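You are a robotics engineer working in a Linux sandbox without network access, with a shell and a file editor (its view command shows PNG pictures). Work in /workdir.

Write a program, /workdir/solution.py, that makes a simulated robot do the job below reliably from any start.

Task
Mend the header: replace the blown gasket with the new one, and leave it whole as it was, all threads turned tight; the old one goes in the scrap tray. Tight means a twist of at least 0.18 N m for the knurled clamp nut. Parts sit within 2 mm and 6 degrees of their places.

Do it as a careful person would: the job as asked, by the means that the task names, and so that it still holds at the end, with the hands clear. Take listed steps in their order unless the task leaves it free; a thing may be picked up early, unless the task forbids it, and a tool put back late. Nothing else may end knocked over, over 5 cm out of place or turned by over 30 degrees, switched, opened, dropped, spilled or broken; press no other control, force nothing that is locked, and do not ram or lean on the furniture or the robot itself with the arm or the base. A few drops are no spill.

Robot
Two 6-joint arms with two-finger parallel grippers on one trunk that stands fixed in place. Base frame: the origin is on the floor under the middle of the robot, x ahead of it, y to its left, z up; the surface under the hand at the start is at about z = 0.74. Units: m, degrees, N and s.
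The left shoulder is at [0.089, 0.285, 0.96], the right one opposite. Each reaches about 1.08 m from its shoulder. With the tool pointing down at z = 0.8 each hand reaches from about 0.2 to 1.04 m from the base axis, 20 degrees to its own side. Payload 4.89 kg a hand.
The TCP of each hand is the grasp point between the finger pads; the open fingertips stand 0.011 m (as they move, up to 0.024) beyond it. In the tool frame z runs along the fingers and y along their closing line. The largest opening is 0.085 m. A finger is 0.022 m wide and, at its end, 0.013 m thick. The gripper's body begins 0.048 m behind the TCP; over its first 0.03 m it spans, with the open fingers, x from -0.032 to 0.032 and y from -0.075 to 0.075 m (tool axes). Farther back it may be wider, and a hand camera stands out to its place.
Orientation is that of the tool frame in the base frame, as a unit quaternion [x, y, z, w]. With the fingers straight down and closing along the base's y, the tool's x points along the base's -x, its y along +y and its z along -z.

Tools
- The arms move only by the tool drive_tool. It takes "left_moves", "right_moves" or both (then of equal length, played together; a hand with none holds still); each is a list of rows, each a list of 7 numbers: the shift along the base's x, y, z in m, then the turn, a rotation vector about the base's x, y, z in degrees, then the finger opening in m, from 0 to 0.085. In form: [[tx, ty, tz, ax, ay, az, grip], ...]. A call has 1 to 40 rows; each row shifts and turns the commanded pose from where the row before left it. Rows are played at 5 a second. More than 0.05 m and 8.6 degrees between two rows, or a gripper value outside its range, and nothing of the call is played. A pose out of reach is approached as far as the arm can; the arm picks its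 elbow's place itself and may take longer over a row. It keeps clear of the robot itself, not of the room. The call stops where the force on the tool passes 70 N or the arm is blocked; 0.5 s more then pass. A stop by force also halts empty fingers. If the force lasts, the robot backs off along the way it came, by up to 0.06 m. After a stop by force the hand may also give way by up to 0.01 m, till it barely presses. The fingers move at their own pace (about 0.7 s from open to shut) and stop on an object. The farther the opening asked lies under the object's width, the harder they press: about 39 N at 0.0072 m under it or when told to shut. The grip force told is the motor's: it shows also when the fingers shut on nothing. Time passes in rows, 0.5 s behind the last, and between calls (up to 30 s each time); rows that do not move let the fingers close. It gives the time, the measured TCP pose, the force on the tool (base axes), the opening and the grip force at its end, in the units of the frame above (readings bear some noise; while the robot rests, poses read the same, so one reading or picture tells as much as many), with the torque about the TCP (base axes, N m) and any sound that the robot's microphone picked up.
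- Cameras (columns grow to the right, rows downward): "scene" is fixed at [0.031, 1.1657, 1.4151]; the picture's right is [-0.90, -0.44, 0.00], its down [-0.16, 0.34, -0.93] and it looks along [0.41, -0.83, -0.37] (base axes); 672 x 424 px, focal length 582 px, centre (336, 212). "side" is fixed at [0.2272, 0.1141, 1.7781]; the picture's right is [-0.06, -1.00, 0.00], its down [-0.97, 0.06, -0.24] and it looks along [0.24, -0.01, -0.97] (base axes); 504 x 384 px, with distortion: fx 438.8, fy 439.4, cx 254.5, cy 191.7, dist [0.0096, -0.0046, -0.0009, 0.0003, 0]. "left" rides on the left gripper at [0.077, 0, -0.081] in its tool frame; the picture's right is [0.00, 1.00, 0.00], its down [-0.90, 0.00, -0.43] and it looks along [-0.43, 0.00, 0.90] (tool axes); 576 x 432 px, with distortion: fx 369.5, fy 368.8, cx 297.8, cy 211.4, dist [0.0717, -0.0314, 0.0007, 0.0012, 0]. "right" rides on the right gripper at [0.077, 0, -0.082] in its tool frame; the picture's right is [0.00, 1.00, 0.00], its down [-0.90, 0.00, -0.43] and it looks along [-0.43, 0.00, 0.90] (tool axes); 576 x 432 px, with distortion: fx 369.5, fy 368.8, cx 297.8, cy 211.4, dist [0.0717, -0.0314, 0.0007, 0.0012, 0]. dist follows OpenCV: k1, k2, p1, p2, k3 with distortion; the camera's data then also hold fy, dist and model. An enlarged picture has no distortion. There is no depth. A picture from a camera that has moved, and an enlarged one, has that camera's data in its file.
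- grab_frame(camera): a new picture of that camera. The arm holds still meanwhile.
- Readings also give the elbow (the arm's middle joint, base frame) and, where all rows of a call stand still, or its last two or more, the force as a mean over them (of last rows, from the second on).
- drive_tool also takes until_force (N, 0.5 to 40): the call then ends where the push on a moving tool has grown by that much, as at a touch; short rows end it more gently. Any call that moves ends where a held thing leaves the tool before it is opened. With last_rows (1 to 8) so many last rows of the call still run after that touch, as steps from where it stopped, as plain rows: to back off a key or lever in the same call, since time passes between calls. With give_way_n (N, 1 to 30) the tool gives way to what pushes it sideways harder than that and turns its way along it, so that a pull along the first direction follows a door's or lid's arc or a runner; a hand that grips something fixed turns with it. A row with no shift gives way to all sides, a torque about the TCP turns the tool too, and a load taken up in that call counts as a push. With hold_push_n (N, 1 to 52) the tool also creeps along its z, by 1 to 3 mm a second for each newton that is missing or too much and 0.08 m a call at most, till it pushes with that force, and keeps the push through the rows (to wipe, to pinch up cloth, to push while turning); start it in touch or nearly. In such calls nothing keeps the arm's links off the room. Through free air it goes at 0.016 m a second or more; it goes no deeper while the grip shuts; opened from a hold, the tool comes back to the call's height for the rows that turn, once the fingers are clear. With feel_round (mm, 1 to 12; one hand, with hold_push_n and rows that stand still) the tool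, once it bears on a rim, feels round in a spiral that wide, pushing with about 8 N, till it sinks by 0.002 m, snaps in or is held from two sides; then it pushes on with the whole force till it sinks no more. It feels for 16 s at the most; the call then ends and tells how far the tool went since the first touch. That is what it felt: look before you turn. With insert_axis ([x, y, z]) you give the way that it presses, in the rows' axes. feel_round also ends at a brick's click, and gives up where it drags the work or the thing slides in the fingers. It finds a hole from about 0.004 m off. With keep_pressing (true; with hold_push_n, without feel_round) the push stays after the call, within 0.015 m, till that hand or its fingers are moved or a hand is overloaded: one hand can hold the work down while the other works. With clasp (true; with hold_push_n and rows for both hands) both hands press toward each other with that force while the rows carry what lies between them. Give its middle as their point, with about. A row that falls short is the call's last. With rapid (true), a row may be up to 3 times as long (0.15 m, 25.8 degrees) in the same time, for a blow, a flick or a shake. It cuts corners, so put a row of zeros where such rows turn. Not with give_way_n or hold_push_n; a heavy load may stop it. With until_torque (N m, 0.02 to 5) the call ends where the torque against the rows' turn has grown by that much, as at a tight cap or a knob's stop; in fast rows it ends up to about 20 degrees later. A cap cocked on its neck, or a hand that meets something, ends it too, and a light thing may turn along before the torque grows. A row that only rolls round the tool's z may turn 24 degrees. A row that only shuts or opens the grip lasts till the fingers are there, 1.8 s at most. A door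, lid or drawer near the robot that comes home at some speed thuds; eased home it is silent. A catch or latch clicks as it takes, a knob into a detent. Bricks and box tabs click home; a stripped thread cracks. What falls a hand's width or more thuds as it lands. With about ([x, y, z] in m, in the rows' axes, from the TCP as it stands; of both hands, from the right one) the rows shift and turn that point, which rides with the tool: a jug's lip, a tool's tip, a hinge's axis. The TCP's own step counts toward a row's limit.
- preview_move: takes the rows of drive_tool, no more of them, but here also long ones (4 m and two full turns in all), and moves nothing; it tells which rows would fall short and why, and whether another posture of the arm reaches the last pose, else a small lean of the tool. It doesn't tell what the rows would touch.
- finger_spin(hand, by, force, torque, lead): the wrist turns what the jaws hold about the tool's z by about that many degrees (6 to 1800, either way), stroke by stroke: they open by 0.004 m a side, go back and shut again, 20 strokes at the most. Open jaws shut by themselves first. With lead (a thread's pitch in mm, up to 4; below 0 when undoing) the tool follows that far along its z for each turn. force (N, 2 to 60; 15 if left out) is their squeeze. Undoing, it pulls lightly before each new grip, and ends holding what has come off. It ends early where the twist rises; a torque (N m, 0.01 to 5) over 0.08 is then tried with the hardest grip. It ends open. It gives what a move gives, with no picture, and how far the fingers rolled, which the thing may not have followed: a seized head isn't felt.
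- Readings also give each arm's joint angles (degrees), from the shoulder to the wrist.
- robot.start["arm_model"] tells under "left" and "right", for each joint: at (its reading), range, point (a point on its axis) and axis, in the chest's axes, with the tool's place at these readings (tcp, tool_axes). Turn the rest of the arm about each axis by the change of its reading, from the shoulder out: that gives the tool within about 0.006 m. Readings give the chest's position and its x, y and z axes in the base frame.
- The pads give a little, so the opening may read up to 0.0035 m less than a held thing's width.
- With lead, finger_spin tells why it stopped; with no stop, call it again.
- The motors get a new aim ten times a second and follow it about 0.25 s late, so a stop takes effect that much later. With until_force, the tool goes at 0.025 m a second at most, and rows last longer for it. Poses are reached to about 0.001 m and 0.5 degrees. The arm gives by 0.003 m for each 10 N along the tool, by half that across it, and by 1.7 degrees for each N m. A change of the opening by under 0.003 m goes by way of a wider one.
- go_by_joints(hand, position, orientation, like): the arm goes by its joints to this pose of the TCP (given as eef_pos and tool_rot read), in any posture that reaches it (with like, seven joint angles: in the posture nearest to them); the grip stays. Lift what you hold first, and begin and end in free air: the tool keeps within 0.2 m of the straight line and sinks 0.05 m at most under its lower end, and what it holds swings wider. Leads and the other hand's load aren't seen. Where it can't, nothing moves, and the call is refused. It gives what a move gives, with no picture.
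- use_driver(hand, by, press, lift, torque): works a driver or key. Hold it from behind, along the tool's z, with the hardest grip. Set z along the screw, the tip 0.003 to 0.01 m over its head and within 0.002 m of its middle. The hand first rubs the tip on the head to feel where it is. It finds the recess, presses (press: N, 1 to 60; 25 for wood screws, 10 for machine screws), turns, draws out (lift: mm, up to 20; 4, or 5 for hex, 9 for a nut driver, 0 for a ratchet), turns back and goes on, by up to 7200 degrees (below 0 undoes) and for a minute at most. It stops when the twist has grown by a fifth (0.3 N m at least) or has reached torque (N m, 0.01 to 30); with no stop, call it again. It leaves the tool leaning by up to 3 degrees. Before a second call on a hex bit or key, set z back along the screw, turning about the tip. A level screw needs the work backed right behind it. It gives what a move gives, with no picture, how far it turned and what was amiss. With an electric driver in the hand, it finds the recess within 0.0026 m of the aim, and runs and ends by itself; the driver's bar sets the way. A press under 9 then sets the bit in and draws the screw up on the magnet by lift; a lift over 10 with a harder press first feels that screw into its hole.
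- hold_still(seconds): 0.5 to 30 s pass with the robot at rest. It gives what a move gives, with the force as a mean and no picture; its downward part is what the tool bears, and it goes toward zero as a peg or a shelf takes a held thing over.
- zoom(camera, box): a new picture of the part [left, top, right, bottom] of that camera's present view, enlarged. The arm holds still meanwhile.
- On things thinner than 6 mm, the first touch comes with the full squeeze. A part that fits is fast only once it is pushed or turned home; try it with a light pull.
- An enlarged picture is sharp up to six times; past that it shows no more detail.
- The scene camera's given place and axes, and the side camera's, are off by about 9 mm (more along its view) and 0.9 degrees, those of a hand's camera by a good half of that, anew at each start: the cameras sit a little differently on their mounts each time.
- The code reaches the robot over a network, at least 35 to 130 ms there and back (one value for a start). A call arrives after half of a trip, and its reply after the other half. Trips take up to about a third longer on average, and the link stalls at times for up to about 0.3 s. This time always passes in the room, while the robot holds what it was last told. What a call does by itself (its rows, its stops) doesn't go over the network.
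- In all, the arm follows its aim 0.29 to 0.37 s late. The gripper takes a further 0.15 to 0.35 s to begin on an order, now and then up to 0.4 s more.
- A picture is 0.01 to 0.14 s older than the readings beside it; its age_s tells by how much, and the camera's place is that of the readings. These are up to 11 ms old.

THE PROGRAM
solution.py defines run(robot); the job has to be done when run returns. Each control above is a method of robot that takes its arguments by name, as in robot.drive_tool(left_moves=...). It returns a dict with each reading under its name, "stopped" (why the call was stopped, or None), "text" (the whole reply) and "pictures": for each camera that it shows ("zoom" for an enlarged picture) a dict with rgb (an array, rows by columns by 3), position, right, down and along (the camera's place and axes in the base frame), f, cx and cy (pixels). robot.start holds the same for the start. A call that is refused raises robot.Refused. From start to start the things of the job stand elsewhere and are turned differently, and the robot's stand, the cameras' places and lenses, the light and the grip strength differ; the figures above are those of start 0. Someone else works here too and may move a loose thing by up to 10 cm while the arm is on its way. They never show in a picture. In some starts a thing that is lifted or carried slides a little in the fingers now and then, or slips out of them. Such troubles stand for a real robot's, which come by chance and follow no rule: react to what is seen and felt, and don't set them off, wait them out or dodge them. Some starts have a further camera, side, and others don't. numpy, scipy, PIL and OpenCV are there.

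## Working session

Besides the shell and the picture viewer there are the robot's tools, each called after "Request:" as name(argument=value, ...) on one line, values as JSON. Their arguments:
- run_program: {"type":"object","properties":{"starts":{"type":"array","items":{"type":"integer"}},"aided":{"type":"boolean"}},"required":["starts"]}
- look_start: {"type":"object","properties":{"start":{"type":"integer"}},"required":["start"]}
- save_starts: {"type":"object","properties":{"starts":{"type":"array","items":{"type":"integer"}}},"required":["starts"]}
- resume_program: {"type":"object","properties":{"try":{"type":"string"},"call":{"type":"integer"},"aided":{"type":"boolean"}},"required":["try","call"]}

Start 0 reads:
t: 0.0
left_eef_pos: [0.6914, 0.4184, 1.0692]
left_tool_rot: [0.0, 1.0, 0.0, 0.0]
left_wrist_force: [0.7, 0.1, 0.1]
left_ft_torque: [-0.03, -0.01, 0.0]
left_opening: 0.0853
left_grasp_force: 0.1
left_joint angles: [-12.1, 17.6, 0.0, 80.3, 97.9, 90.0, -12.1]
left_elbow: [0.1862, 0.4392, 1.3641]
right_eef_pos: [0.5327, -0.174, 1.069]
right_tool_rot: [0.0, 1.0, 0.0, 0.0]
right_wrist_force: [-0.2, -0.2, 0.1]
right_ft_torque: [0.01, -0.01, -0.03]
right_opening: 0.0852
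right_grasp_force: 0.1
right_joint angles: [12.9, 4.1, 0.0, 96.6, 100.7, 90.0, 12.9]
right_elbow: [0.0869, -0.4036, 1.3854]
chest position: [0.0, -0.0, 0.9602]
chest axes: [[1.0, 0.0, 0.0], [0.0, 1.0, 0.0], [0.0, 0.0, 1.0]]
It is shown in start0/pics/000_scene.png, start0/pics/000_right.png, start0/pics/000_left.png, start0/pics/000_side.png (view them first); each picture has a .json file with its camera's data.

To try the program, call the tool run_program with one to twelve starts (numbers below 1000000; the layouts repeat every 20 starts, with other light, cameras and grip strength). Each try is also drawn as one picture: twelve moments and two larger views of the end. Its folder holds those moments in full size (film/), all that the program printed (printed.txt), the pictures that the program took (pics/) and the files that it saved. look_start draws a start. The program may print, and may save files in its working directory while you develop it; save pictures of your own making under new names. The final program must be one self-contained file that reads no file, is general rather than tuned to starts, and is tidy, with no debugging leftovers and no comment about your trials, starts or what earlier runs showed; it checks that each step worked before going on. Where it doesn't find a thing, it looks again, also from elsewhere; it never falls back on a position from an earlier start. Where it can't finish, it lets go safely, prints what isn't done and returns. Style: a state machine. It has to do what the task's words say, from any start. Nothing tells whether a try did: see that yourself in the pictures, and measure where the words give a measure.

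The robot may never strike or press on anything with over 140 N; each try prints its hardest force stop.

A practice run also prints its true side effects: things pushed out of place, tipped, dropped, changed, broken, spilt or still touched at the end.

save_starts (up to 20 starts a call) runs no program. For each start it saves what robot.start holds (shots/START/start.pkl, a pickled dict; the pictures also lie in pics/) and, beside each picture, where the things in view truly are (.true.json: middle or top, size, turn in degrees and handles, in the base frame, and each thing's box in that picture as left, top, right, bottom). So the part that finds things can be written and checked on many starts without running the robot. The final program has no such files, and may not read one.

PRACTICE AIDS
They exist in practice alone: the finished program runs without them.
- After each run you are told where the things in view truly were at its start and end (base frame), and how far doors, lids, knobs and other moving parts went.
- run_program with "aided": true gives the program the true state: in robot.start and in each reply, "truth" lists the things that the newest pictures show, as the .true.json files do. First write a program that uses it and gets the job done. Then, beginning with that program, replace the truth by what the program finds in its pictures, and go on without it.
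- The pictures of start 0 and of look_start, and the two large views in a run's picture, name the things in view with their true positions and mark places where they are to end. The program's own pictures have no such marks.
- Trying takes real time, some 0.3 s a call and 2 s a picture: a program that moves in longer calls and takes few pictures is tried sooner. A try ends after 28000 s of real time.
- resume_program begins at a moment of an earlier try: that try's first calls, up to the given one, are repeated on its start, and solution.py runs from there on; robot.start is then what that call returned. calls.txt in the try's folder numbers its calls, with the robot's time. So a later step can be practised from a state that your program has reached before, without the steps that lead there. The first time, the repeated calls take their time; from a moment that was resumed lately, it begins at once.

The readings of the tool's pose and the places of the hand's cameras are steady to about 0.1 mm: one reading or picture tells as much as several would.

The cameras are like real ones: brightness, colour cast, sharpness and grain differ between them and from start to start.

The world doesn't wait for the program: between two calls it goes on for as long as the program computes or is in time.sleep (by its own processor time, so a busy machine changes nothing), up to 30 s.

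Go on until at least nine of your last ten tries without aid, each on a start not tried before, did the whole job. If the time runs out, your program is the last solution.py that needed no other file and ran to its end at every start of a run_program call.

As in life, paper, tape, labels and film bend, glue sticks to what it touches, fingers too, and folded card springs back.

```bash
cd /workdir; ls -laR . | head -50; nproc; free -g; python3 -c "import numpy, scipy, cv2, PIL; print(numpy.__version__, scipy.__version__, cv2.__version__, PIL.__version__)"
```

```text
.:
total 16
drwxr-xr-x  4 agent agent 4096 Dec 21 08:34 .
drwxr-xr-x 22 root  root  4096 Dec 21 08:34 ..
drwxr-xr-x  2 agent agent 4096 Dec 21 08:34 pics
drwxr-xr-x  3 agent agent 4096 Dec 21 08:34 start0

./pics:
total 8
drwxr-xr-x 2 agent agent 4096 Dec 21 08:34 .
drwxr-xr-x 4 agent agent 4096 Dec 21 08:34 ..

./start0:
total 12
drwxr-xr-x 3 agent agent 4096 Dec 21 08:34 .
drwxr-xr-x 4 agent agent 4096 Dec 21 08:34 ..
drwxr-xr-x 2 agent agent 4096 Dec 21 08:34 pics

./start0/pics:
total 1268
drwxr-xr-x 2 agent agent   4096 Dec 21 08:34 .
drwxr-xr-x 3 agent agent   4096 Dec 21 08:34 ..
-rw-r--r-- 1 agent agent    270 Jan  1  1970 000_left.json
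-rw-r--r-- 1 agent agent 254053 Jan  1  1970 000_left.png
-rw-r--r-- 1 agent agent    274 Jan  1  1970 000_right.json
-rw-r--r-- 1 agent agent 330300 Jan  1  1970 000_right.png
-rw-r--r-- 1 agent agent    197 Jan  1  1970 000_scene.json
-rw-r--r-- 1 agent agent 398147 Jan  1  1970 000_scene.png
-rw-r--r-- 1 agent agent    276 Jan  1  1970 000_side.json
-rw-r--r-- 1 agent agent 280324 Jan  1  1970 000_side.png
2
               total        used        free      shared  buff/cache   available
Mem:               3           0           3           0           0           3
Swap:              0           0           0
2.3.5 1.16.1 4.12.0 12.3.0
```

View /workdir/start0/pics/000_scene.png

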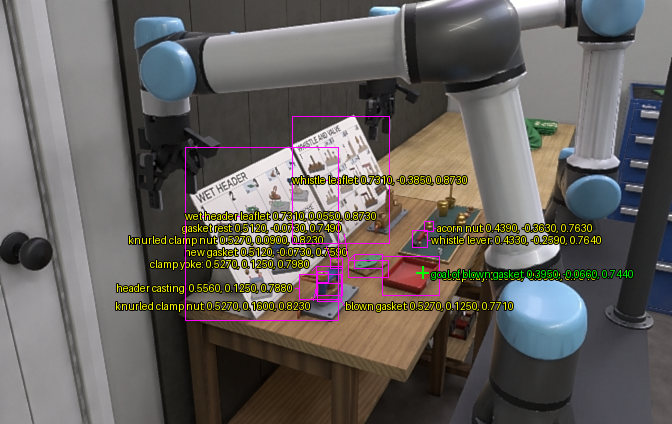

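View /workdir/start0/pics/000_right.png

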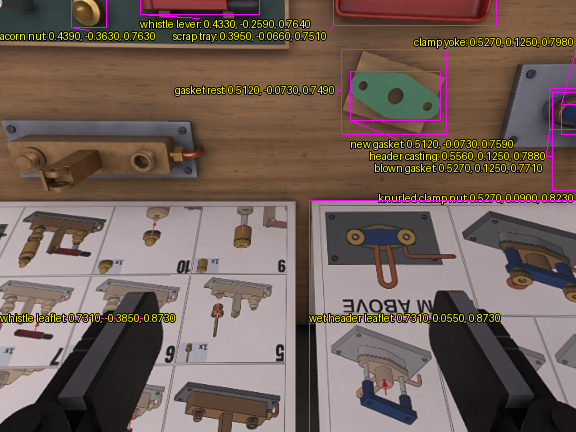

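View /workdir/start0/pics/000_left.png

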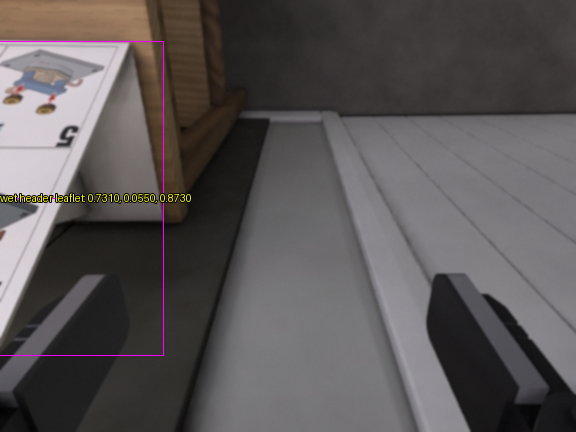

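View /workdir/start0/pics/000_side.png

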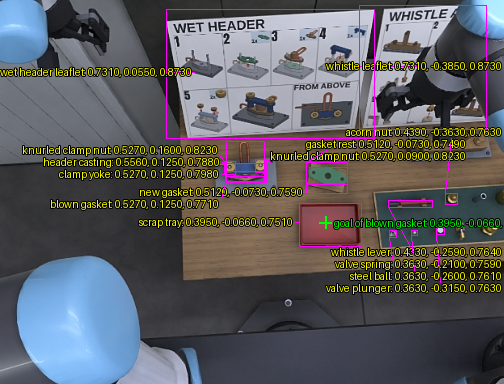

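Request:
save_starts(starts=[0,1,2,3,4,5,6,7,8,9,10,11,12,13,14,15,16,17,18,19])

```text
shots/0: start.pkl, pics/000_scene.true.json, pics/000_right.true.json, pics/000_left.true.json, pics/000_side.true.json
shots/1: start.pkl, pics/000_scene.true.json, pics/000_right.true.json, pics/000_left.true.json, pics/000_side.true.json
shots/2: start.pkl, pics/000_scene.true.json, pics/000_right.true.json, pics/000_left.true.json, pics/000_side.true.json
shots/3: start.pkl, pics/000_scene.true.json, pics/000_right.true.json, pics/000_left.true.json, pics/000_side.true.json
shots/4: start.pkl, pics/000_scene.true.json, pics/000_right.true.json, pics/000_left.true.json, pics/000_side.true.json
shots/5: start.pkl, pics/000_scene.true.json, pics/000_right.true.json, pics/000_left.true.json, pics/000_side.true.json
shots/6: start.pkl, pics/000_scene.true.json, pics/000_right.true.json, pics/000_left.true.json, pics/000_side.true.json
shots/7: start.pkl, pics/000_scene.true.json, pics/000_right.true.json, pics/000_left.true.json, pics/000_side.true.json
shots/8: start.pkl, pics/000_scene.true.json, pics/000_right.true.json, pics/000_left.true.json, pics/000_side.true.json
shots/9: start.pkl, pics/000_scene.true.json, pics/000_right.true.json, pics/000_left.true.json, pics/000_side.true.json
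shots/10: start.pkl, pics/000_scene.true.json, pics/000_right.true.json, pics/000_left.true.json, pics/000_side.true.json
shots/11: start.pkl, pics/000_scene.true.json, pics/000_right.true.json, pics/000_left.true.json, pics/000_side.true.json
shots/12: start.pkl, pics/000_scene.true.json, pics/000_right.true.json, pics/000_left.true.json, pics/000_side.true.json
shots/13: start.pkl, pics/000_scene.true.json, pics/000_right.true.json, pics/000_left.true.json, pics/000_side.true.json
shots/14: start.pkl, pics/000_scene.true.json, pics/000_right.true.json, pics/000_left.true.json, pics/000_side.true.json
shots/15: start.pkl, pics/000_scene.true.json, pics/000_right.true.json, pics/000_left.true.json, pics/000_side.true.json
shots/16: start.pkl, pics/000_scene.true.json, pics/000_right.true.json, pics/000_left.true.json, pics/000_side.true.json
shots/17: start.pkl, pics/000_scene.true.json, pics/000_right.true.json, pics/000_left.true.json, pics/000_side.true.json
shots/18: start.pkl, pics/000_scene.true.json, pics/000_right.true.json, pics/000_left.true.json, pics/000_side.true.json
shots/19: start.pkl, pics/000_scene.true.json, pics/000_right.true.json, pics/000_left.true.json, pics/000_side.true.json
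```

```bash
cd /workdir; cat start0/pics/*.json; ls -R shots | head -40
```

```text
{"position": [0.614, 0.417, 1.1509], "right": [-0.0006, 1.0, 0.0002], "down": [0.9025, 0.0005, 0.4308], "along": [0.4308, 0.0005, -0.9025], "f": 369.5, "cx": 297.8, "cy": 211.4, "fy": 368.8, "dist": [0.0717, -0.0314, 0.0007, 0.0012, 0], "model": "radial", "age_s": 0.03}{"position": [0.4554, -0.175, 1.1497], "right": [-0.0004, 1.0, -0.0001], "down": [0.9025, 0.0005, 0.4308], "along": [0.4308, 0.0001, -0.9025], "f": 369.5, "cx": 297.8, "cy": 211.4, "fy": 368.8, "dist": [0.0717, -0.0314, 0.0007, 0.0012, 0], "model": "radial", "age_s": 0.036}{"position": [0.031, 1.1657, 1.4151], "right": [-0.899, -0.4379, 0.0], "down": [-0.1639, 0.3364, -0.9273], "along": [0.4061, -0.8337, -0.3742], "f": 582.5, "cx": 336.0, "cy": 212.0, "age_s": 0.052}{"position": [0.2272, 0.1141, 1.7781], "right": [-0.0598, -0.9982, 0.0], "down": [-0.9695, 0.058, -0.2381], "along": [0.2377, -0.0142, -0.9712], "f": 438.8, "cx": 254.5, "cy": 191.7, "fy": 439.4, "dist": [0.0096, -0.0046, -0.0009, 0.0003, 0], "model": "radial", "age_s": 0.11}shots:
0
1
10
11
12
13
14
15
16
17
18
19
2
3
4
5
6
7
8
9

shots/0:
pics
start.pkl

shots/0/pics:
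000_left.json
000_left.png
000_left.true.json
000_right.json
000_right.png
000_right.true.json
000_scene.json
000_scene.png
000_scene.true.json
000_side.json
000_side.png
000_side.true.json
```

```bash
cd /workdir; cat shots/0/pics/000_side.true.json; echo; python3 -c "
import pickle
s=pickle.load(open('shots/0/start.pkl','rb'))
for k,v in s.items():
    if k=='pictures':
        for c,p in v.items(): print(c,{a:(b if a!='rgb' else b.shape) for a,b in p.items()})
    else: print(k,v)
"
```

```text
{"time_s": 0.0, "things": [{"name": "new gasket", "centre": [0.512, -0.073, 0.759], "size": [0.096, 0.044, 0.002], "yaw": -107.0, "tilt": 0, "foot_top_z": [0.758, 0.76], "box": [309, 167, 347, 184]}, {"name": "header casting", "centre": [0.556, 0.125, 0.788], "size": [0.092, 0.098, 0.033], "yaw": -90.0, "tilt": 0, "foot_top_z": [0.772, 0.805], "box": [226, 141, 264, 181]}, {"name": "clamp yoke", "centre": [0.527, 0.125, 0.798], "size": [0.092, 0.024, 0.034], "yaw": -90.0, "tilt": 0, "foot_top_z": [0.781, 0.815], "box": [225, 163, 265, 176]}, {"name": "knurled clamp nut", "centre": [0.527, 0.16, 0.823], "size": [0.026, 0.026, 0.016], "yaw": -90.0, "tilt": 0, "foot_top_z": [0.815, 0.831], "box": [224, 161, 235, 174]}, {"name": "knurled clamp nut", "centre": [0.527, 0.09, 0.823], "size": [0.026, 0.026, 0.016], "yaw": -90.0, "tilt": 0, "foot_top_z": [0.815, 0.831], "box": [255, 159, 266, 172]}, {"name": "blown gasket", "centre": [0.527, 0.125, 0.771], "size": [0.096, 0.044, 0.002], "yaw": -90.0, "tilt": 0, "foot_top_z": [0.77, 0.772], "box": [225, 171, 266, 182]}, {"name": "scrap tray", "top": [0.395, -0.066, 0.744], "size": [0.134, 0.094], "yaw": -93.0}, {"name": "whistle lever", "centre": [0.433, -0.259, 0.764], "size": [0.104, 0.013, 0.014], "yaw": -90.0, "tilt": 1, "foot_top_z":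 [0.756, 0.771], "box": [388, 200, 432, 207]}, {"name": "gasket rest", "centre": [0.512, -0.073, 0.749], "size": [0.09, 0.06, 0.018], "yaw": -107.0, "tilt": 0, "foot_top_z": [0.74, 0.758], "box": [306, 162, 347, 193]}, {"name": "valve spring", "centre": [0.363, -0.21, 0.759], "size": [0.012, 0.012, 0.018], "yaw": -90.0, "tilt": 0, "foot_top_z": [0.75, 0.768], "box": [389, 230, 396, 237]}, {"name": "steel ball", "centre": [0.363, -0.26, 0.761], "size": [0.013, 0.013, 0.013], "yaw": -90.0, "tilt": 0, "foot_top_z": [0.755, 0.767], "box": [411, 230, 417, 235]}, {"name": "scrap tray", "centre": [0.395, -0.066, 0.751], "size": [0.14, 0.1, 0.022], "yaw": -93.0, "tilt": 0, "foot_top_z": [0.74, 0.762], "box": [299, 203, 361, 246]}, {"name": "valve plunger", "centre": [0.363, -0.315, 0.763], "size": [0.014, 0.014, 0.027], "yaw": -90.0, "tilt": 0, "foot_top_z": [0.75, 0.777], "box": [436, 227, 444, 234]}, {"name": "acorn nut", "centre": [0.439, -0.363, 0.763], "size": [0.025, 0.025, 0.026], "yaw": -90.0, "tilt": 0, "foot_top_z": [0.75, 0.776], "box": [445, 193, 457, 204]}, {"name": "whistle leaflet", "centre": [0.731, -0.385, 0.873], "size": [0.42, 0.193, 0.265], "yaw": -90.0, "tilt": 0, "foot_top_z": [0.74, 1.005], "box": [359, 5, 486, 129]}, {"name": "wet header leaflet", "centre": [0.731, 0.055, 0.873], "size": [0.42, 0.193, 0.265], "yaw": -90.0, "tilt": 0, "foot_top_z": [0.74, 1.005], "box": [166, 9, 374, 138]}]}
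stopped None
text t: 0.0
left_eef_pos: [0.6914, 0.4184, 1.0692]
left_tool_rot: [0.0, 1.0, 0.0, 0.0]
left_wrist_force: [0.7, 0.1, 0.1]
left_ft_torque: [-0.03, -0.01, 0.0]
left_opening: 0.0853
left_grasp_force: 0.1
left_joint angles: [-12.1, 17.6, 0.0, 80.3, 97.9, 90.0, -12.1]
left_elbow: [0.1862, 0.4392, 1.3641]
right_eef_pos: [0.5327, -0.174, 1.069]
right_tool_rot: [0.0, 1.0, 0.0, 0.0]
right_wrist_force: [-0.2, -0.2, 0.1]
right_ft_torque: [0.01, -0.01, -0.03]
right_opening: 0.0852
right_grasp_force: 0.1
right_joint angles: [12.9, 4.1, 0.0, 96.6, 100.7, 90.0, 12.9]
right_elbow: [0.0869, -0.4036, 1.3854]
chest position: [0.0, -0.0, 0.9602]
chest axes: [[1.0, 0.0, 0.0], [0.0, 1.0, 0.0], [0.0, 0.0, 1.0]]
t 0.0
left_eef_pos [0.6914, 0.4184, 1.0692]
left_tool_rot [0.0, 1.0, 0.0, 0.0]
left_wrist_force [0.7, 0.1, 0.1]
left_ft_torque [-0.03, -0.01, 0.0]
left_opening 0.0853
left_grasp_force 0.1
left_joint angles [-12.1, 17.6, 0.0, 80.3, 97.9, 90.0, -12.1]
left_elbow [0.1862, 0.4392, 1.3641]
right_eef_pos [0.5327, -0.174, 1.069]
right_tool_rot [0.0, 1.0, 0.0, 0.0]
right_wrist_force [-0.2, -0.2, 0.1]
right_ft_torque [0.01, -0.01, -0.03]
right_opening 0.0852
right_grasp_force 0.1
right_joint angles [12.9, 4.1, 0.0, 96.6, 100.7, 90.0, 12.9]
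right_elbow [0.0869, -0.4036, 1.3854]
chest position [0.0, -0.0, 0.9602]
chest axes [[1.0, 0.0, 0.0], [0.0, 1.0, 0.0], [0.0, 0.0, 1.0]]
scene {'position': array([0.031 , 1.1657, 1.4151]), 'right': array([-0.899 , -0.4379,  0.    ]), 'down': array([-0.1639,  0.3364, -0.9273]), 'along': array([ 0.4061, -0.8337, -0.3742]), 'f': 582.5, 'cx': 336.0, 'cy': 212.0, 'age_s': 0.052, 'rgb': (424, 672, 3)}
right {'position': array([ 0.4554, -0.175 ,  1.1497]), 'right': array([-4.e-04,  1.e+00, -1.e-04]), 'down': array([9.025e-01, 5.000e-04, 4.308e-01]), 'along': array([ 4.308e-01,  1.000e-04, -9.025e-01]), 'f': 369.5, 'cx': 297.8, 'cy': 211.4, 'fy': 368.8, 'dist': array([ 0.0717, -0.0314,  0.0007,  0.0012,  0.    ]), 'model': 'radial', 'age_s': 0.036, 'rgb': (432, 576, 3)}
left {'position': array([0.614 , 0.417 , 1.1509]), 'right': array([-6.e-04,  1.e+00,  2.e-04]), 'down': array([9.025e-01, 5.000e-04, 4.308e-01]), 'along': array([ 4.308e-01,  5.000e-04, -9.025e-01]), 'f': 369.5, 'cx': 297.8, 'cy': 211.4, 'fy': 368.8, 'dist': array([ 0.0717, -0.0314,  0.0007,  0.0012,  0.    ]), 'model': 'radial', 'age_s': 0.03, 'rgb': (432, 576, 3)}
side {'position': array([0.2272, 0.1141, 1.7781]), 'right': array([-0.0598, -0.9982,  0.    ]), 'down': array([-0.9695,  0.058 , -0.2381]), 'along': array([ 0.2377, -0.0142, -0.9712]), 'f': 438.8, 'cx': 254.5, 'cy': 191.7, 'fy': 439.4, 'dist': array([ 0.0096, -0.0046, -0.0009,  0.0003,  0.    ]), 'model': 'radial', 'age_s': 0.11, 'rgb': (384, 504, 3)}
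arm_model {'left': {'at': [-12.11, 17.61, 0.0, 80.28, 97.89, 90.0, -12.11], 'range': [[-170.0, 170.0], [-95.0, 112.0], [0.0, 0.0], [2.0, 164.0], [-66.0, 273.0], [-170.0, 170.0], [-175.0, 175.0]], 'point': [[0.06, 0.42, 0.0], [0.0889, 0.2851, 0.0], [0.0889, 0.2851, 0.0], [0.1872, 0.4401, 0.4051], [0.5668, 0.5216, 0.3513], [0.5935, 0.3974, 0.3513], [0.6912, 0.4183, 0.2513]], 'axis': [[0.0, 0.0, -1.0], [-0.2097, 0.9778, 0.0], [0.0, 0.0, 0.0], [-0.2097, 0.9778, 0.0], [0.2097, -0.9778, 0.0], [0.9778, 0.2097, 0.0], [0.0, 0.0, 1.0]], 'slides': [False, False, False, False, False, False, False], 'tcp': [0.6912, 0.4183, 0.1093], 'tool_axes': [[-1.0, 0.0, 0.0], [0.0, 1.0, 0.0], [0.0, 0.0, -1.0]]}, 'right': {'at': [12.91, 4.12, 0.0, 96.58, 100.7, 90.0, 12.91], 'range': [[-170.0, 170.0], [-95.0, 112.0], [0.0, 0.0], [2.0, 164.0], [-66.0, 273.0], [-170.0, 170.0], [-175.0, 175.0]], 'point': [[0.06, -0.42, 0.0], [0.0292, -0.2855, 0.0], [0.0292, -0.2855, 0.0], [0.0882, -0.4064, 0.4239], [0.4637, -0.3203, 0.3511], [0.4353, -0.1965, 0.3511], [0.5328, -0.1742, 0.2511]], 'axis': [[0.0, 0.0, 1.0], [-0.2234, 0.9747, 0.0], [0.0, 0.0, 0.0], [-0.2234, 0.9747, 0.0], [0.2234, -0.9747, 0.0], [-0.9747, -0.2234, 0.0001], [0.0, 0.0, -1.0]], 'slides': [False, False, False, False, False, False, False], 'tcp': [0.5328, -0.1742, 0.109], 'tool_axes': [[-1.0, 0.0001, 0.0], [0.0001, 1.0, 0.0], [0.0, 0.0, -1.0]]}}
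```

```bash
cd /workdir; python3 -c "
import pickle,json,glob
for i in range(20):
    s=pickle.load(open(f'shots/{i}/start.pkl','rb'))
    th={}
    for f in glob.glob(f'shots/{i}/pics/*.true.json'):
        for t in json.load(open(f))['things']:
            if 'centre' in t: th[(t['name'],tuple(t['centre']))]=t
    print('==',i,list(s['pictures']),s['left_eef_pos'],s['right_eef_pos'],s['chest position'], s['left_tool_rot'], s['pictures']['scene']['position'], s['pictures'].get('side',{}).get('position'))
    for k in sorted(th):
        t=th[k]
        if any(w in t['name'] for w in ['gasket','header','clamp','scrap']) or i<3: print('   ',t['name'],t['centre'],t['size'],t['yaw'],t['tilt'])
"
```

```text
== 0 ['scene', 'right', 'left', 'side'] [0.6914, 0.4184, 1.0692] [0.5327, -0.174, 1.069] [0.0, -0.0, 0.9602] [0.0, 1.0, 0.0, 0.0] [0.031  1.1657 1.4151] [0.2272 0.1141 1.7781]
    acorn nut [0.439, -0.363, 0.763] [0.025, 0.025, 0.026] -90.0 0
    blown gasket [0.527, 0.125, 0.771] [0.096, 0.044, 0.002] -90.0 0
    clamp yoke [0.527, 0.125, 0.798] [0.092, 0.024, 0.034] -90.0 0
    gasket rest [0.512, -0.073, 0.749] [0.09, 0.06, 0.018] -107.0 0
    header casting [0.556, 0.125, 0.788] [0.092, 0.098, 0.033] -90.0 0
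    knurled clamp nut [0.527, 0.09, 0.823] [0.026, 0.026, 0.016] -90.0 0
    knurled clamp nut [0.527, 0.16, 0.823] [0.026, 0.026, 0.016] -90.0 0
    new gasket [0.512, -0.073, 0.759] [0.096, 0.044, 0.002] -107.0 0
    scrap tray [0.395, -0.066, 0.751] [0.14, 0.1, 0.022] -93.0 0
    steel ball [0.363, -0.26, 0.761] [0.013, 0.013, 0.013] -90.0 0
    valve plunger [0.363, -0.315, 0.763] [0.014, 0.014, 0.027] -90.0 0
    valve spring [0.363, -0.21, 0.759] [0.012, 0.012, 0.018] -90.0 0
    wet header leaflet [0.731, 0.055, 0.873] [0.42, 0.193, 0.265] -90.0 0
    whistle leaflet [0.731, -0.385, 0.873] [0.42, 0.193, 0.265] -90.0 0
    whistle lever [0.433, -0.259, 0.764] [0.104, 0.013, 0.014] -90.0 1
== 1 ['scene', 'right', 'left', 'side'] [0.5442, 0.2622, 1.0902] [0.5417, -0.1443, 1.0536] [0.0001, 0.0001, 0.96] [0.0, 1.0, 0.0, 0.0] [-0.1454 -0.9245  1.3606] [0.2391 0.0339 1.7344]
    acorn nut [0.339, -0.413, 0.763] [0.025, 0.025, 0.026] -90.0 0
    blown gasket [0.427, 0.075, 0.771] [0.096, 0.044, 0.002] -90.0 0
    clamp yoke [0.427, 0.075, 0.798] [0.092, 0.024, 0.034] -90.0 0
    gasket rest [0.471, -0.12, 0.749] [0.09, 0.06, 0.018] -86.0 0
    header casting [0.456, 0.075, 0.788] [0.092, 0.098, 0.033] -90.0 0
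    knurled clamp nut [0.427, 0.04, 0.823] [0.026, 0.026, 0.016] -90.0 0
    knurled clamp nut [0.427, 0.11, 0.823] [0.026, 0.026, 0.016] -90.0 0
    new gasket [0.471, -0.12, 0.759] [0.096, 0.044, 0.002] -86.0 0
    scrap tray [0.302, -0.021, 0.751] [0.14, 0.1, 0.022] -76.0 0
    steel ball [0.263, -0.31, 0.761] [0.013, 0.013, 0.013] -90.0 0
    valve spring [0.263, -0.26, 0.759] [0.012, 0.012, 0.018] -90.0 0
    wet header leaflet [0.626, 0.003, 0.873] [0.42, 0.193, 0.265] -92.0 0
    whistle leaflet [0.631, -0.435, 0.873] [0.42, 0.193, 0.265] -90.0 0
    whistle lever [0.333, -0.309, 0.764] [0.104, 0.013, 0.014] -90.0 1
== 2 ['scene', 'right', 'left', 'side'] [0.5118, 0.3641, 1.0225] [0.5489, -0.1125, 1.0986] [0.0, 0.0001, 0.9599] [0.0, 1.0, 0.0, 0.0] [-0.0234  0.7301  1.2247] [0.1882 0.1767 1.7116]
    acorn nut [0.439, -0.363, 0.763] [0.025, 0.025, 0.026] -90.0 0
    blown gasket [0.527, 0.125, 0.771] [0.096, 0.044, 0.002] -90.0 0
    clamp yoke [0.527, 0.125, 0.798] [0.092, 0.024, 0.034] -90.0 0
    gasket rest [0.579, -0.095, 0.749] [0.09, 0.06, 0.018] -90.0 0
    header casting [0.556, 0.125, 0.788] [0.092, 0.098, 0.033] -90.0 0
    knurled clamp nut [0.527, 0.09, 0.823] [0.026, 0.026, 0.016] -90.0 0
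    knurled clamp nut [0.527, 0.16, 0.823] [0.026, 0.026, 0.016] -90.0 0
    new gasket [0.579, -0.095, 0.759] [0.096, 0.044, 0.002] -90.0 0
    scrap tray [0.427, -0.031, 0.751] [0.14, 0.1, 0.022] -95.0 0
    steel ball [0.363, -0.26, 0.761] [0.013, 0.013, 0.013] -90.0 0
    valve plunger [0.363, -0.315, 0.763] [0.014, 0.014, 0.027] -90.0 0
    valve spring [0.363, -0.21, 0.759] [0.012, 0.012, 0.018] -90.0 0
    wet header leaflet [0.731, 0.055, 0.873] [0.42, 0.193, 0.265] -90.0 0
    whistle leaflet [0.731, -0.385, 0.873] [0.42, 0.193, 0.265] -90.0 0
    whistle lever [0.433, -0.259, 0.764] [0.104, 0.013, 0.014] -90.0 1
== 3 ['scene', 'right', 'left', 'side'] [0.5525, 0.4654, 1.0772] [0.5531, -0.0914, 1.0364] [0.0001, 0.0001, 0.9601] [0.0, 1.0, 0.0, 0.0] [ 0.2549 -0.5703  1.2788] [0.233  0.0823 1.7576]
    blown gasket [0.527, 0.125, 0.771] [0.096, 0.044, 0.002] -90.0 0
    clamp yoke [0.527, 0.125, 0.798] [0.092, 0.024, 0.034] -90.0 0
    gasket rest [0.44, 0.017, 0.749] [0.09, 0.06, 0.018] -84.0 0
    header casting [0.556, 0.125, 0.788] [0.092, 0.098, 0.033] -90.0 0
    knurled clamp nut [0.527, 0.09, 0.823] [0.026, 0.026, 0.016] -90.0 0
    knurled clamp nut [0.527, 0.16, 0.823] [0.026, 0.026, 0.016] -90.0 0
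    new gasket [0.44, 0.017, 0.759] [0.096, 0.044, 0.002] -84.0 0
    scrap tray [0.39, 0.188, 0.751] [0.14, 0.1, 0.022] -94.0 0
    wet header leaflet [0.727, 0.051, 0.873] [0.42, 0.193, 0.265] -91.0 0
== 4 ['scene', 'right', 'left', 'side'] [0.5641, 0.3033, 1.0774] [0.5173, -0.2152, 1.0535] [0.0, 0.0003, 0.9599] [0.0, 1.0, 0.0, 0.0] [ 0.0583 -0.9625  1.2087] [ 0.574  -0.0281  1.7112]
    blown gasket [0.627, 0.075, 0.771] [0.096, 0.044, 0.002] -90.0 0
    clamp yoke [0.627, 0.075, 0.798] [0.092, 0.024, 0.034] -90.0 0
    gasket rest [0.633, -0.143, 0.749] [0.09, 0.06, 0.018] -93.0 0
    header casting [0.656, 0.075, 0.788] [0.092, 0.098, 0.033] -90.0 0
    knurled clamp nut [0.627, 0.04, 0.823] [0.026, 0.026, 0.016] -90.0 0
    knurled clamp nut [0.627, 0.11, 0.823] [0.026, 0.026, 0.016] -90.0 0
    new gasket [0.633, -0.143, 0.759] [0.096, 0.044, 0.002] -93.0 0
    scrap tray [0.502, -0.038, 0.751] [0.14, 0.1, 0.022] 85.0 0
== 5 ['scene', 'right', 'left', 'side'] [0.5954, 0.3201, 1.0576] [0.6845, -0.262, 1.034] [0.0001, 0.0, 0.96] [0.0, 1.0, 0.0, 0.0] [0.2093 0.7244 1.2685] [0.1817 0.2422 2.0445]
    blown gasket [0.627, 0.075, 0.771] [0.096, 0.044, 0.002] -90.0 0
    clamp yoke [0.627, 0.075, 0.798] [0.092, 0.024, 0.034] -90.0 0
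    gasket rest [0.6, -0.084, 0.749] [0.09, 0.06, 0.018] -107.0 0
    header casting [0.656, 0.075, 0.788] [0.092, 0.098, 0.033] -90.0 0
    knurled clamp nut [0.627, 0.04, 0.823] [0.026, 0.026, 0.016] -90.0 0
    knurled clamp nut [0.627, 0.11, 0.823] [0.026, 0.026, 0.016] -90.0 0
    new gasket [0.6, -0.084, 0.759] [0.096, 0.044, 0.002] -107.0 0
    wet header leaflet [0.822, 0.002, 0.873] [0.42, 0.193, 0.265] -91.0 0
== 6 ['scene', 'right', 'left', 'side'] [0.5272, 0.3832, 1.0352] [0.624, -0.1298, 1.0427] [0.0001, 0.0001, 0.9601] [0.0, 1.0, 0.0, 0.0] [0.1979 0.808  1.1981] [0.1962 0.2662 1.6537]
    blown gasket [0.577, 0.175, 0.771] [0.096, 0.044, 0.002] -90.0 0
    clamp yoke [0.577, 0.175, 0.798] [0.092, 0.024, 0.034] -90.0 0
    gasket rest [0.562, -0.013, 0.749] [0.09, 0.06, 0.018] -97.0 0
    header casting [0.606, 0.175, 0.788] [0.092, 0.098, 0.033] -90.0 0
    knurled clamp nut [0.577, 0.14, 0.823] [0.026, 0.026, 0.016] -90.0 0
    knurled clamp nut [0.577, 0.21, 0.823] [0.026, 0.026, 0.016] -90.0 0
    new gasket [0.562, -0.013, 0.759] [0.096, 0.044, 0.002] -97.0 0
    scrap tray [0.458, 0.053, 0.751] [0.14, 0.1, 0.022] -91.0 0
    wet header leaflet [0.778, 0.103, 0.873] [0.42, 0.193, 0.265] -90.0 0
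== 7 ['scene', 'right', 'left', 'side'] [0.6074, 0.207, 1.0811] [0.5745, -0.2507, 1.0659] [0.0001, -0.0, 0.9599] [0.0, 1.0, 0.0, 0.0] [-0.0519 -0.6374  1.1541] [ 0.1097 -0.0278  1.6741]
    blown gasket [0.527, 0.025, 0.771] [0.096, 0.044, 0.002] -90.0 0
    clamp yoke [0.527, 0.025, 0.798] [0.092, 0.024, 0.034] -90.0 0
    gasket rest [0.536, -0.179, 0.749] [0.09, 0.06, 0.018] -98.0 0
    header casting [0.556, 0.025, 0.788] [0.092, 0.098, 0.033] -90.0 0
    knurled clamp nut [0.527, -0.01, 0.823] [0.026, 0.026, 0.016] -90.0 0
    knurled clamp nut [0.527, 0.06, 0.823] [0.026, 0.026, 0.016] -90.0 0
    new gasket [0.536, -0.179, 0.759] [0.096, 0.044, 0.002] -98.0 0
    scrap tray [0.393, -0.168, 0.751] [0.14, 0.1, 0.022] -72.0 0
    wet header leaflet [0.731, -0.045, 0.873] [0.42, 0.193, 0.265] -90.0 0
== 8 ['scene', 'right', 'left', 'side'] [0.6405, 0.3792, 1.0343] [0.5285, -0.1865, 1.0498] [0.0, -0.0, 0.9598] [0.0, 1.0, 0.0, 0.0] [-0.0414 -0.5471  1.1795] [ 0.1344 -0.0793  1.6916]
    blown gasket [0.527, 0.075, 0.771] [0.096, 0.044, 0.002] -90.0 0
    clamp yoke [0.527, 0.075, 0.798] [0.092, 0.024, 0.034] -90.0 0
    gasket rest [0.566, -0.106, 0.749] [0.09, 0.06, 0.018] -99.0 0
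    header casting [0.556, 0.075, 0.788] [0.092, 0.098, 0.033] -90.0 0
    knurled clamp nut [0.527, 0.04, 0.823] [0.026, 0.026, 0.016] -90.0 0
    knurled clamp nut [0.527, 0.11, 0.823] [0.026, 0.026, 0.016] -90.0 0
    new gasket [0.566, -0.106, 0.759] [0.096, 0.044, 0.002] -99.0 0
    scrap tray [0.417, -0.077, 0.751] [0.14, 0.1, 0.022] -81.0 0
    wet header leaflet [0.731, 0.005, 0.873] [0.42, 0.193, 0.265] -90.0 0
== 9 ['scene', 'right', 'left', 'side'] [0.625, 0.2803, 1.0994] [0.6256, -0.1837, 1.0844] [0.0, 0.0, 0.9601] [0.0, 1.0, 0.0, 0.0] [-1.0000e-03  7.8120e-01  1.1992e+00] [ 0.1421 -0.1004  1.7499]
    blown gasket [0.427, 0.075, 0.771] [0.096, 0.044, 0.002] -90.0 0
    clamp yoke [0.427, 0.075, 0.798] [0.092, 0.024, 0.034] -90.0 0
    gasket rest [0.398, -0.135, 0.749] [0.09, 0.06, 0.018] -84.0 0
    header casting [0.456, 0.075, 0.788] [0.092, 0.098, 0.033] -90.0 0
    knurled clamp nut [0.427, 0.04, 0.823] [0.026, 0.026, 0.016] -90.0 0
    knurled clamp nut [0.427, 0.11, 0.823] [0.026, 0.026, 0.016] -90.0 0
    new gasket [0.398, -0.135, 0.759] [0.096, 0.044, 0.002] -84.0 0
    wet header leaflet [0.631, 0.005, 0.873] [0.42, 0.193, 0.265] -90.0 0
== 10 ['scene', 'right', 'left', 'side'] [0.6002, 0.4233, 1.0703] [0.5586, -0.0449, 1.0873] [0.0001, 0.0001, 0.96] [0.0, 1.0, 0.0, 0.0] [ 0.1137 -0.5709  1.0745] [0.1874 0.06   1.7134]
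    blown gasket [0.527, 0.175, 0.771] [0.096, 0.044, 0.002] -90.0 0
    clamp yoke [0.527, 0.175, 0.798] [0.092, 0.024, 0.034] -90.0 0
    gasket rest [0.51, 0.022, 0.749] [0.09, 0.06, 0.018] -104.0 0
    header casting [0.556, 0.175, 0.788] [0.092, 0.098, 0.033] -90.0 0
    knurled clamp nut [0.527, 0.14, 0.823] [0.026, 0.026, 0.016] -90.0 0
    knurled clamp nut [0.527, 0.21, 0.823] [0.026, 0.026, 0.016] -90.0 0
    new gasket [0.51, 0.022, 0.759] [0.096, 0.044, 0.002] -104.0 0
    scrap tray [0.376, 0.004, 0.751] [0.14, 0.1, 0.022] -86.0 0
    wet header leaflet [0.732, 0.103, 0.873] [0.42, 0.193, 0.265] -91.0 0
== 11 ['scene', 'right', 'left', 'side'] [0.5132, 0.2251, 1.075] [0.6753, -0.2448, 1.0342] [-0.0001, 0.0, 0.9601] [0.0, 1.0, 0.0, 0.0] [-0.0285  0.659   1.2784] [ 0.0549 -0.1176  1.719 ]
    blown gasket [0.427, 0.075, 0.771] [0.096, 0.044, 0.002] -90.0 0
    clamp yoke [0.427, 0.075, 0.798] [0.092, 0.024, 0.034] -90.0 0
    gasket rest [0.449, -0.091, 0.749] [0.09, 0.06, 0.018] -95.0 0
    header casting [0.456, 0.075, 0.788] [0.092, 0.098, 0.033] -90.0 0
    knurled clamp nut [0.427, 0.04, 0.823] [0.026, 0.026, 0.016] -90.0 0
    knurled clamp nut [0.427, 0.11, 0.823] [0.026, 0.026, 0.016] -90.0 0
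    new gasket [0.449, -0.091, 0.759] [0.096, 0.044, 0.002] -95.0 0
    wet header leaflet [0.631, 0.005, 0.873] [0.42, 0.193, 0.265] -90.0 0
== 12 ['scene', 'right', 'left', 'side'] [0.6635, 0.3232, 1.0868] [0.547, -0.1227, 1.0654] [0.0001, -0.0001, 0.96] [0.0, 1.0, 0.0, 0.0] [ 0.4574 -0.9733  1.2003] [0.5944 0.2907 1.6917]
    blown gasket [0.877, 0.125, 0.771] [0.096, 0.044, 0.002] -90.0 0
    clamp yoke [0.877, 0.125, 0.798] [0.092, 0.024, 0.034] -90.0 0
    header casting [0.906, 0.125, 0.788] [0.092, 0.098, 0.033] -90.0 0
    knurled clamp nut [0.877, 0.09, 0.823] [0.026, 0.026, 0.016] -90.0 0
    knurled clamp nut [0.877, 0.16, 0.823] [0.026, 0.026, 0.016] -90.0 0
    new gasket [0.9, -0.069, 0.759] [0.096, 0.044, 0.002] -74.0 0
    scrap tray [0.735, 0.013, 0.751] [0.14, 0.1, 0.022] -109.0 0
== 13 ['scene', 'right', 'left', 'side'] [0.6001, 0.3414, 1.1189] [0.6413, -0.168, 1.0314] [0.0001, -0.0, 0.96] [-0.001, 1.0, 0.0, 0.0] [ 0.1316 -0.6987  1.1754] [0.3082 0.1738 1.7712]
    blown gasket [0.427, 0.075, 0.771] [0.096, 0.044, 0.002] -90.0 0
    clamp yoke [0.427, 0.075, 0.798] [0.092, 0.024, 0.034] -90.0 0
    gasket rest [0.465, -0.073, 0.749] [0.09, 0.06, 0.018] -74.0 0
    header casting [0.456, 0.075, 0.788] [0.092, 0.098, 0.033] -90.0 0
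    knurled clamp nut [0.427, 0.04, 0.823] [0.026, 0.026, 0.016] -90.0 0
    knurled clamp nut [0.427, 0.11, 0.823] [0.026, 0.026, 0.016] -90.0 0
    new gasket [0.465, -0.073, 0.759] [0.096, 0.044, 0.002] -74.0 0
    scrap tray [0.326, -0.123, 0.751] [0.14, 0.1, 0.022] -86.0 0
    wet header leaflet [0.633, 0.005, 0.873] [0.42, 0.193, 0.265] -89.0 0
== 14 ['scene', 'right', 'left', 'side'] [0.6364, 0.4562, 1.0566] [0.6094, -0.1927, 1.0431] [0.0, -0.0, 0.96] [0.0, 1.0, 0.0, 0.0] [ 0.1844 -0.6739  1.2276] [-0.0135  0.0434  2.1   ]
    blown gasket [0.477, 0.125, 0.771] [0.096, 0.044, 0.002] -90.0 0
    clamp yoke [0.477, 0.125, 0.798] [0.092, 0.024, 0.034] -90.0 0
    gasket rest [0.505, -0.076, 0.749] [0.09, 0.06, 0.018] -86.0 0
    header casting [0.506, 0.125, 0.788] [0.092, 0.098, 0.033] -90.0 0
    knurled clamp nut [0.477, 0.09, 0.823] [0.026, 0.026, 0.016] -90.0 0
    knurled clamp nut [0.477, 0.16, 0.823] [0.026, 0.026, 0.016] -90.0 0
    new gasket [0.505, -0.076, 0.759] [0.096, 0.044, 0.002] -86.0 0
    wet header leaflet [0.67, 0.054, 0.873] [0.42, 0.193, 0.265] -91.0 0
== 15 ['scene', 'right', 'left', 'side'] [0.6663, 0.3558, 1.0337] [0.5377, -0.1581, 1.0698] [-0.0001, 0.0, 0.9601] [0.0, 1.0, 0.0, 0.0] [ 0.0272 -1.0328  1.2654] [ 0.0249 -0.0267  1.726 ]
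    blown gasket [0.427, 0.075, 0.771] [0.096, 0.044, 0.002] -90.0 0
    clamp yoke [0.427, 0.075, 0.798] [0.092, 0.024, 0.034] -90.0 0
    gasket rest [0.432, -0.13, 0.749] [0.09, 0.06, 0.018] -113.0 0
    header casting [0.456, 0.075, 0.788] [0.092, 0.098, 0.033] -90.0 0
    knurled clamp nut [0.427, 0.04, 0.823] [0.026, 0.026, 0.016] -90.0 0
    knurled clamp nut [0.427, 0.11, 0.823] [0.026, 0.026, 0.016] -90.0 0
    new gasket [0.432, -0.13, 0.759] [0.096, 0.044, 0.002] -113.0 0
    scrap tray [0.291, -0.052, 0.751] [0.14, 0.1, 0.022] -107.0 0
    wet header leaflet [0.631, 0.005, 0.873] [0.42, 0.193, 0.265] -90.0 0
== 16 ['scene', 'right', 'left', 'side'] [0.5835, 0.242, 1.0971] [0.6154, -0.2322, 1.0604] [0.0, 0.0, 0.9598] [0.0, 1.0, 0.0, 0.0] [-0.0439 -0.9929  1.2465] [ 0.0963 -0.2371  2.0043]
    blown gasket [0.527, 0.025, 0.771] [0.096, 0.044, 0.002] -90.0 0
    clamp yoke [0.527, 0.025, 0.798] [0.092, 0.024, 0.034] -90.0 0
    gasket rest [0.578, -0.118, 0.749] [0.09, 0.06, 0.018] -100.0 0
    header casting [0.556, 0.025, 0.788] [0.092, 0.098, 0.033] -90.0 0
    knurled clamp nut [0.527, -0.01, 0.823] [0.026, 0.026, 0.016] -90.0 0
    knurled clamp nut [0.527, 0.06, 0.823] [0.026, 0.026, 0.016] -90.0 0
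    new gasket [0.578, -0.118, 0.759] [0.096, 0.044, 0.002] -100.0 0
    scrap tray [0.41, -0.117, 0.751] [0.14, 0.1, 0.022] -113.0 0
    wet header leaflet [0.731, -0.045, 0.873] [0.42, 0.193, 0.265] -90.0 0
== 17 ['scene', 'right', 'left', 'side'] [0.6242, 0.4705, 1.0361] [0.5466, -0.1245, 1.0378] [-0.0001, 0.0, 0.9601] [0.0, 1.0, 0.0, 0.0] [0.2239 0.9759 1.0701] [0.222  0.1493 1.7586]
    blown gasket [0.527, 0.125, 0.771] [0.096, 0.044, 0.002] -90.0 0
    clamp yoke [0.527, 0.125, 0.798] [0.092, 0.024, 0.034] -90.0 0
    gasket rest [0.514, -0.087, 0.749] [0.09, 0.06, 0.018] -80.0 0
    header casting [0.556, 0.125, 0.788] [0.092, 0.098, 0.033] -90.0 0
    knurled clamp nut [0.527, 0.09, 0.823] [0.026, 0.026, 0.016] -90.0 0
    knurled clamp nut [0.527, 0.16, 0.823] [0.026, 0.026, 0.016] -90.0 0
    new gasket [0.514, -0.087, 0.759] [0.096, 0.044, 0.002] -80.0 0
    scrap tray [0.389, -0.048, 0.751] [0.14, 0.1, 0.022] -103.0 0
    wet header leaflet [0.729, 0.054, 0.873] [0.42, 0.193, 0.265] -91.0 0
== 18 ['scene', 'right', 'left', 'side'] [0.6037, 0.5093, 1.0373] [0.4743, 0.0069, 1.1201] [0.0002, 0.0001, 0.9602] [0.0, 1.0, 0.0, 0.0] [ 0.0544 -0.5186  1.2413] [ 0.1344 -0.04    1.7178]
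    blown gasket [0.427, 0.175, 0.771] [0.096, 0.044, 0.002] -90.0 0
    clamp yoke [0.427, 0.175, 0.798] [0.092, 0.024, 0.034] -90.0 0
    gasket rest [0.44, 0.024, 0.749] [0.09, 0.06, 0.018] -101.0 0
    header casting [0.456, 0.175, 0.788] [0.092, 0.098, 0.033] -90.0 0
    knurled clamp nut [0.427, 0.14, 0.823] [0.026, 0.026, 0.016] -90.0 0
    knurled clamp nut [0.427, 0.21, 0.823] [0.026, 0.026, 0.016] -90.0 0
    new gasket [0.44, 0.024, 0.759] [0.096, 0.044, 0.002] -101.0 0
    scrap tray [0.316, 0.001, 0.751] [0.14, 0.1, 0.022] -83.0 0
    wet header leaflet [0.625, 0.103, 0.873] [0.42, 0.193, 0.265] -92.0 0
== 19 ['scene', 'right', 'left', 'side'] [0.5667, 0.251, 1.0616] [0.658, -0.2682, 1.066] [-0.0, -0.0, 0.9601] [0.0, 1.0, 0.0, 0.0] [-0.1287  0.9603  1.3924] [ 0.1499 -0.1024  1.7361]
    blown gasket [0.477, 0.075, 0.771] [0.096, 0.044, 0.002] -90.0 0
    clamp yoke [0.477, 0.075, 0.798] [0.092, 0.024, 0.034] -90.0 0
    gasket rest [0.511, -0.124, 0.749] [0.09, 0.06, 0.018] -70.0 0
    header casting [0.506, 0.075, 0.788] [0.092, 0.098, 0.033] -90.0 0
    knurled clamp nut [0.477, 0.04, 0.823] [0.026, 0.026, 0.016] -90.0 0
    knurled clamp nut [0.477, 0.11, 0.823] [0.026, 0.026, 0.016] -90.0 0
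    new gasket [0.511, -0.124, 0.759] [0.096, 0.044, 0.002] -70.0 0
    wet header leaflet [0.681, 0.005, 0.873] [0.42, 0.193, 0.265] -90.0 0
```

```bash
mkdir -p /workdir/dev; cd /workdir; cat > dev/base.py <<'EOF'
import numpy as np, cv2, pickle
from scipy.spatial.transform import Rotation as Rot
DOWN = Rot.from_quat([0,1,0,0])
def yawR(deg): return Rot.from_euler('z',deg,degrees=True)*DOWN
class Bot:
    def __init__(s, robot):
        s.r=robot; s.last=robot.start; s.n=0
        s.grip={h:min(0.085,robot.start[h+'_opening']) for h in('left','right')}
    def pos(s,h): return np.array(s.last[h+'_eef_pos'])
    def rot(s,h): return Rot.from_quat(s.last[h+'_tool_rot'])
    def call(s,name,**k):
        r=getattr(s.r,name)(**k)
        if 'left_eef_pos' in r: s.last=r
        return r
    def move(s,h,p=None,R=None,grip=None,step=0.04,astep=8,tail=0,**k):
        p0=s.pos(h);R0=s.rot(h)
        d=np.zeros(3) if p is None else np.array(p)-p0
        a=np.zeros(3) if R is None else (R*R0.inv()).as_rotvec(degrees=True)
        if grip is not None: s.grip[h]=grip
        n=int(max(1,np.ceil(np.linalg.norm(d)/step),np.ceil(np.linalg.norm(a)/astep)))
        rows=[[*map(float,d/n),*map(float,a/n),s.grip[h]]]*n+[[0,0,0,0,0,0,s.grip[h]]]*tail
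        for i in range(0,len(rows),40):
            r=s.call('drive_tool',**{h+'_moves':rows[i:i+40]},**k)
            if r['stopped']: break
        return r
    def show(s,h,tag=''):
        r=s.last
        print(tag,'t',r['t'],'pos',r[h+'_eef_pos'],'rot',np.round((s.rot(h)*DOWN.inv()).as_rotvec(degrees=True),1),'F',r[h+'_wrist_force'],'T',r[h+'_ft_torque'],'open',r[h+'_opening'],'gf',r[h+'_grasp_force'],'stop',r['stopped'])
    def snap(s,cam,name,box=None):
        r=s.r.grab_frame(camera=cam) if box is None else s.r.zoom(camera=cam,box=box)
        p=r['pictures'][cam if box is None else 'zoom']
        cv2.imwrite(name+'.png',p['rgb'][:,:,::-1]); pickle.dump(p,open(name+'.pkl','wb'))
        return p
EOF
cat > dev/e1.py <<'EOF'
def run(robot):
    b=Bot(robot)
    print([m for m in dir(robot) if not m.startswith('_')])
    print(robot.start.get('truth'))
    b.snap('side','leaf',[160,0,380,150])
    b.snap('side','leaf1',[165,20,275,90])
    b.snap('side','leaf2',[265,20,375,90])
    b.snap('side','leaf3',[165,75,275,140])
    b.snap('side','leaf4',[265,75,375,140])
    b.snap('scene','hdr_scene',[280,240,392,320])
    r=b.move('right',[0.527,0.125,0.98]);print(r['text']);print(r.keys(), r['pictures'].keys())
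    b.snap('right','top1')
    r=b.move('right',[0.527,0.125,0.88]);b.show('right')
    b.snap('right','top2')
    r=b.move('right',[0.47,0.125,0.88]);b.show('right')
    b.snap('right','top3')
    r=b.move('right',[0.45,0.125,0.86],Rot.from_euler('y',-30,degrees=True)*DOWN);b.show('right')
    b.snap('right','top4')
    r=b.move('right',[0.42,0.125,0.90],DOWN);b.show('right')
    r=b.move('right',[0.5,0.06,0.90],yawR(70));b.show('right')
    b.snap('right','top5')
EOF
cat dev/base.py dev/e1.py > solution.py
```

```text
(no output)
```

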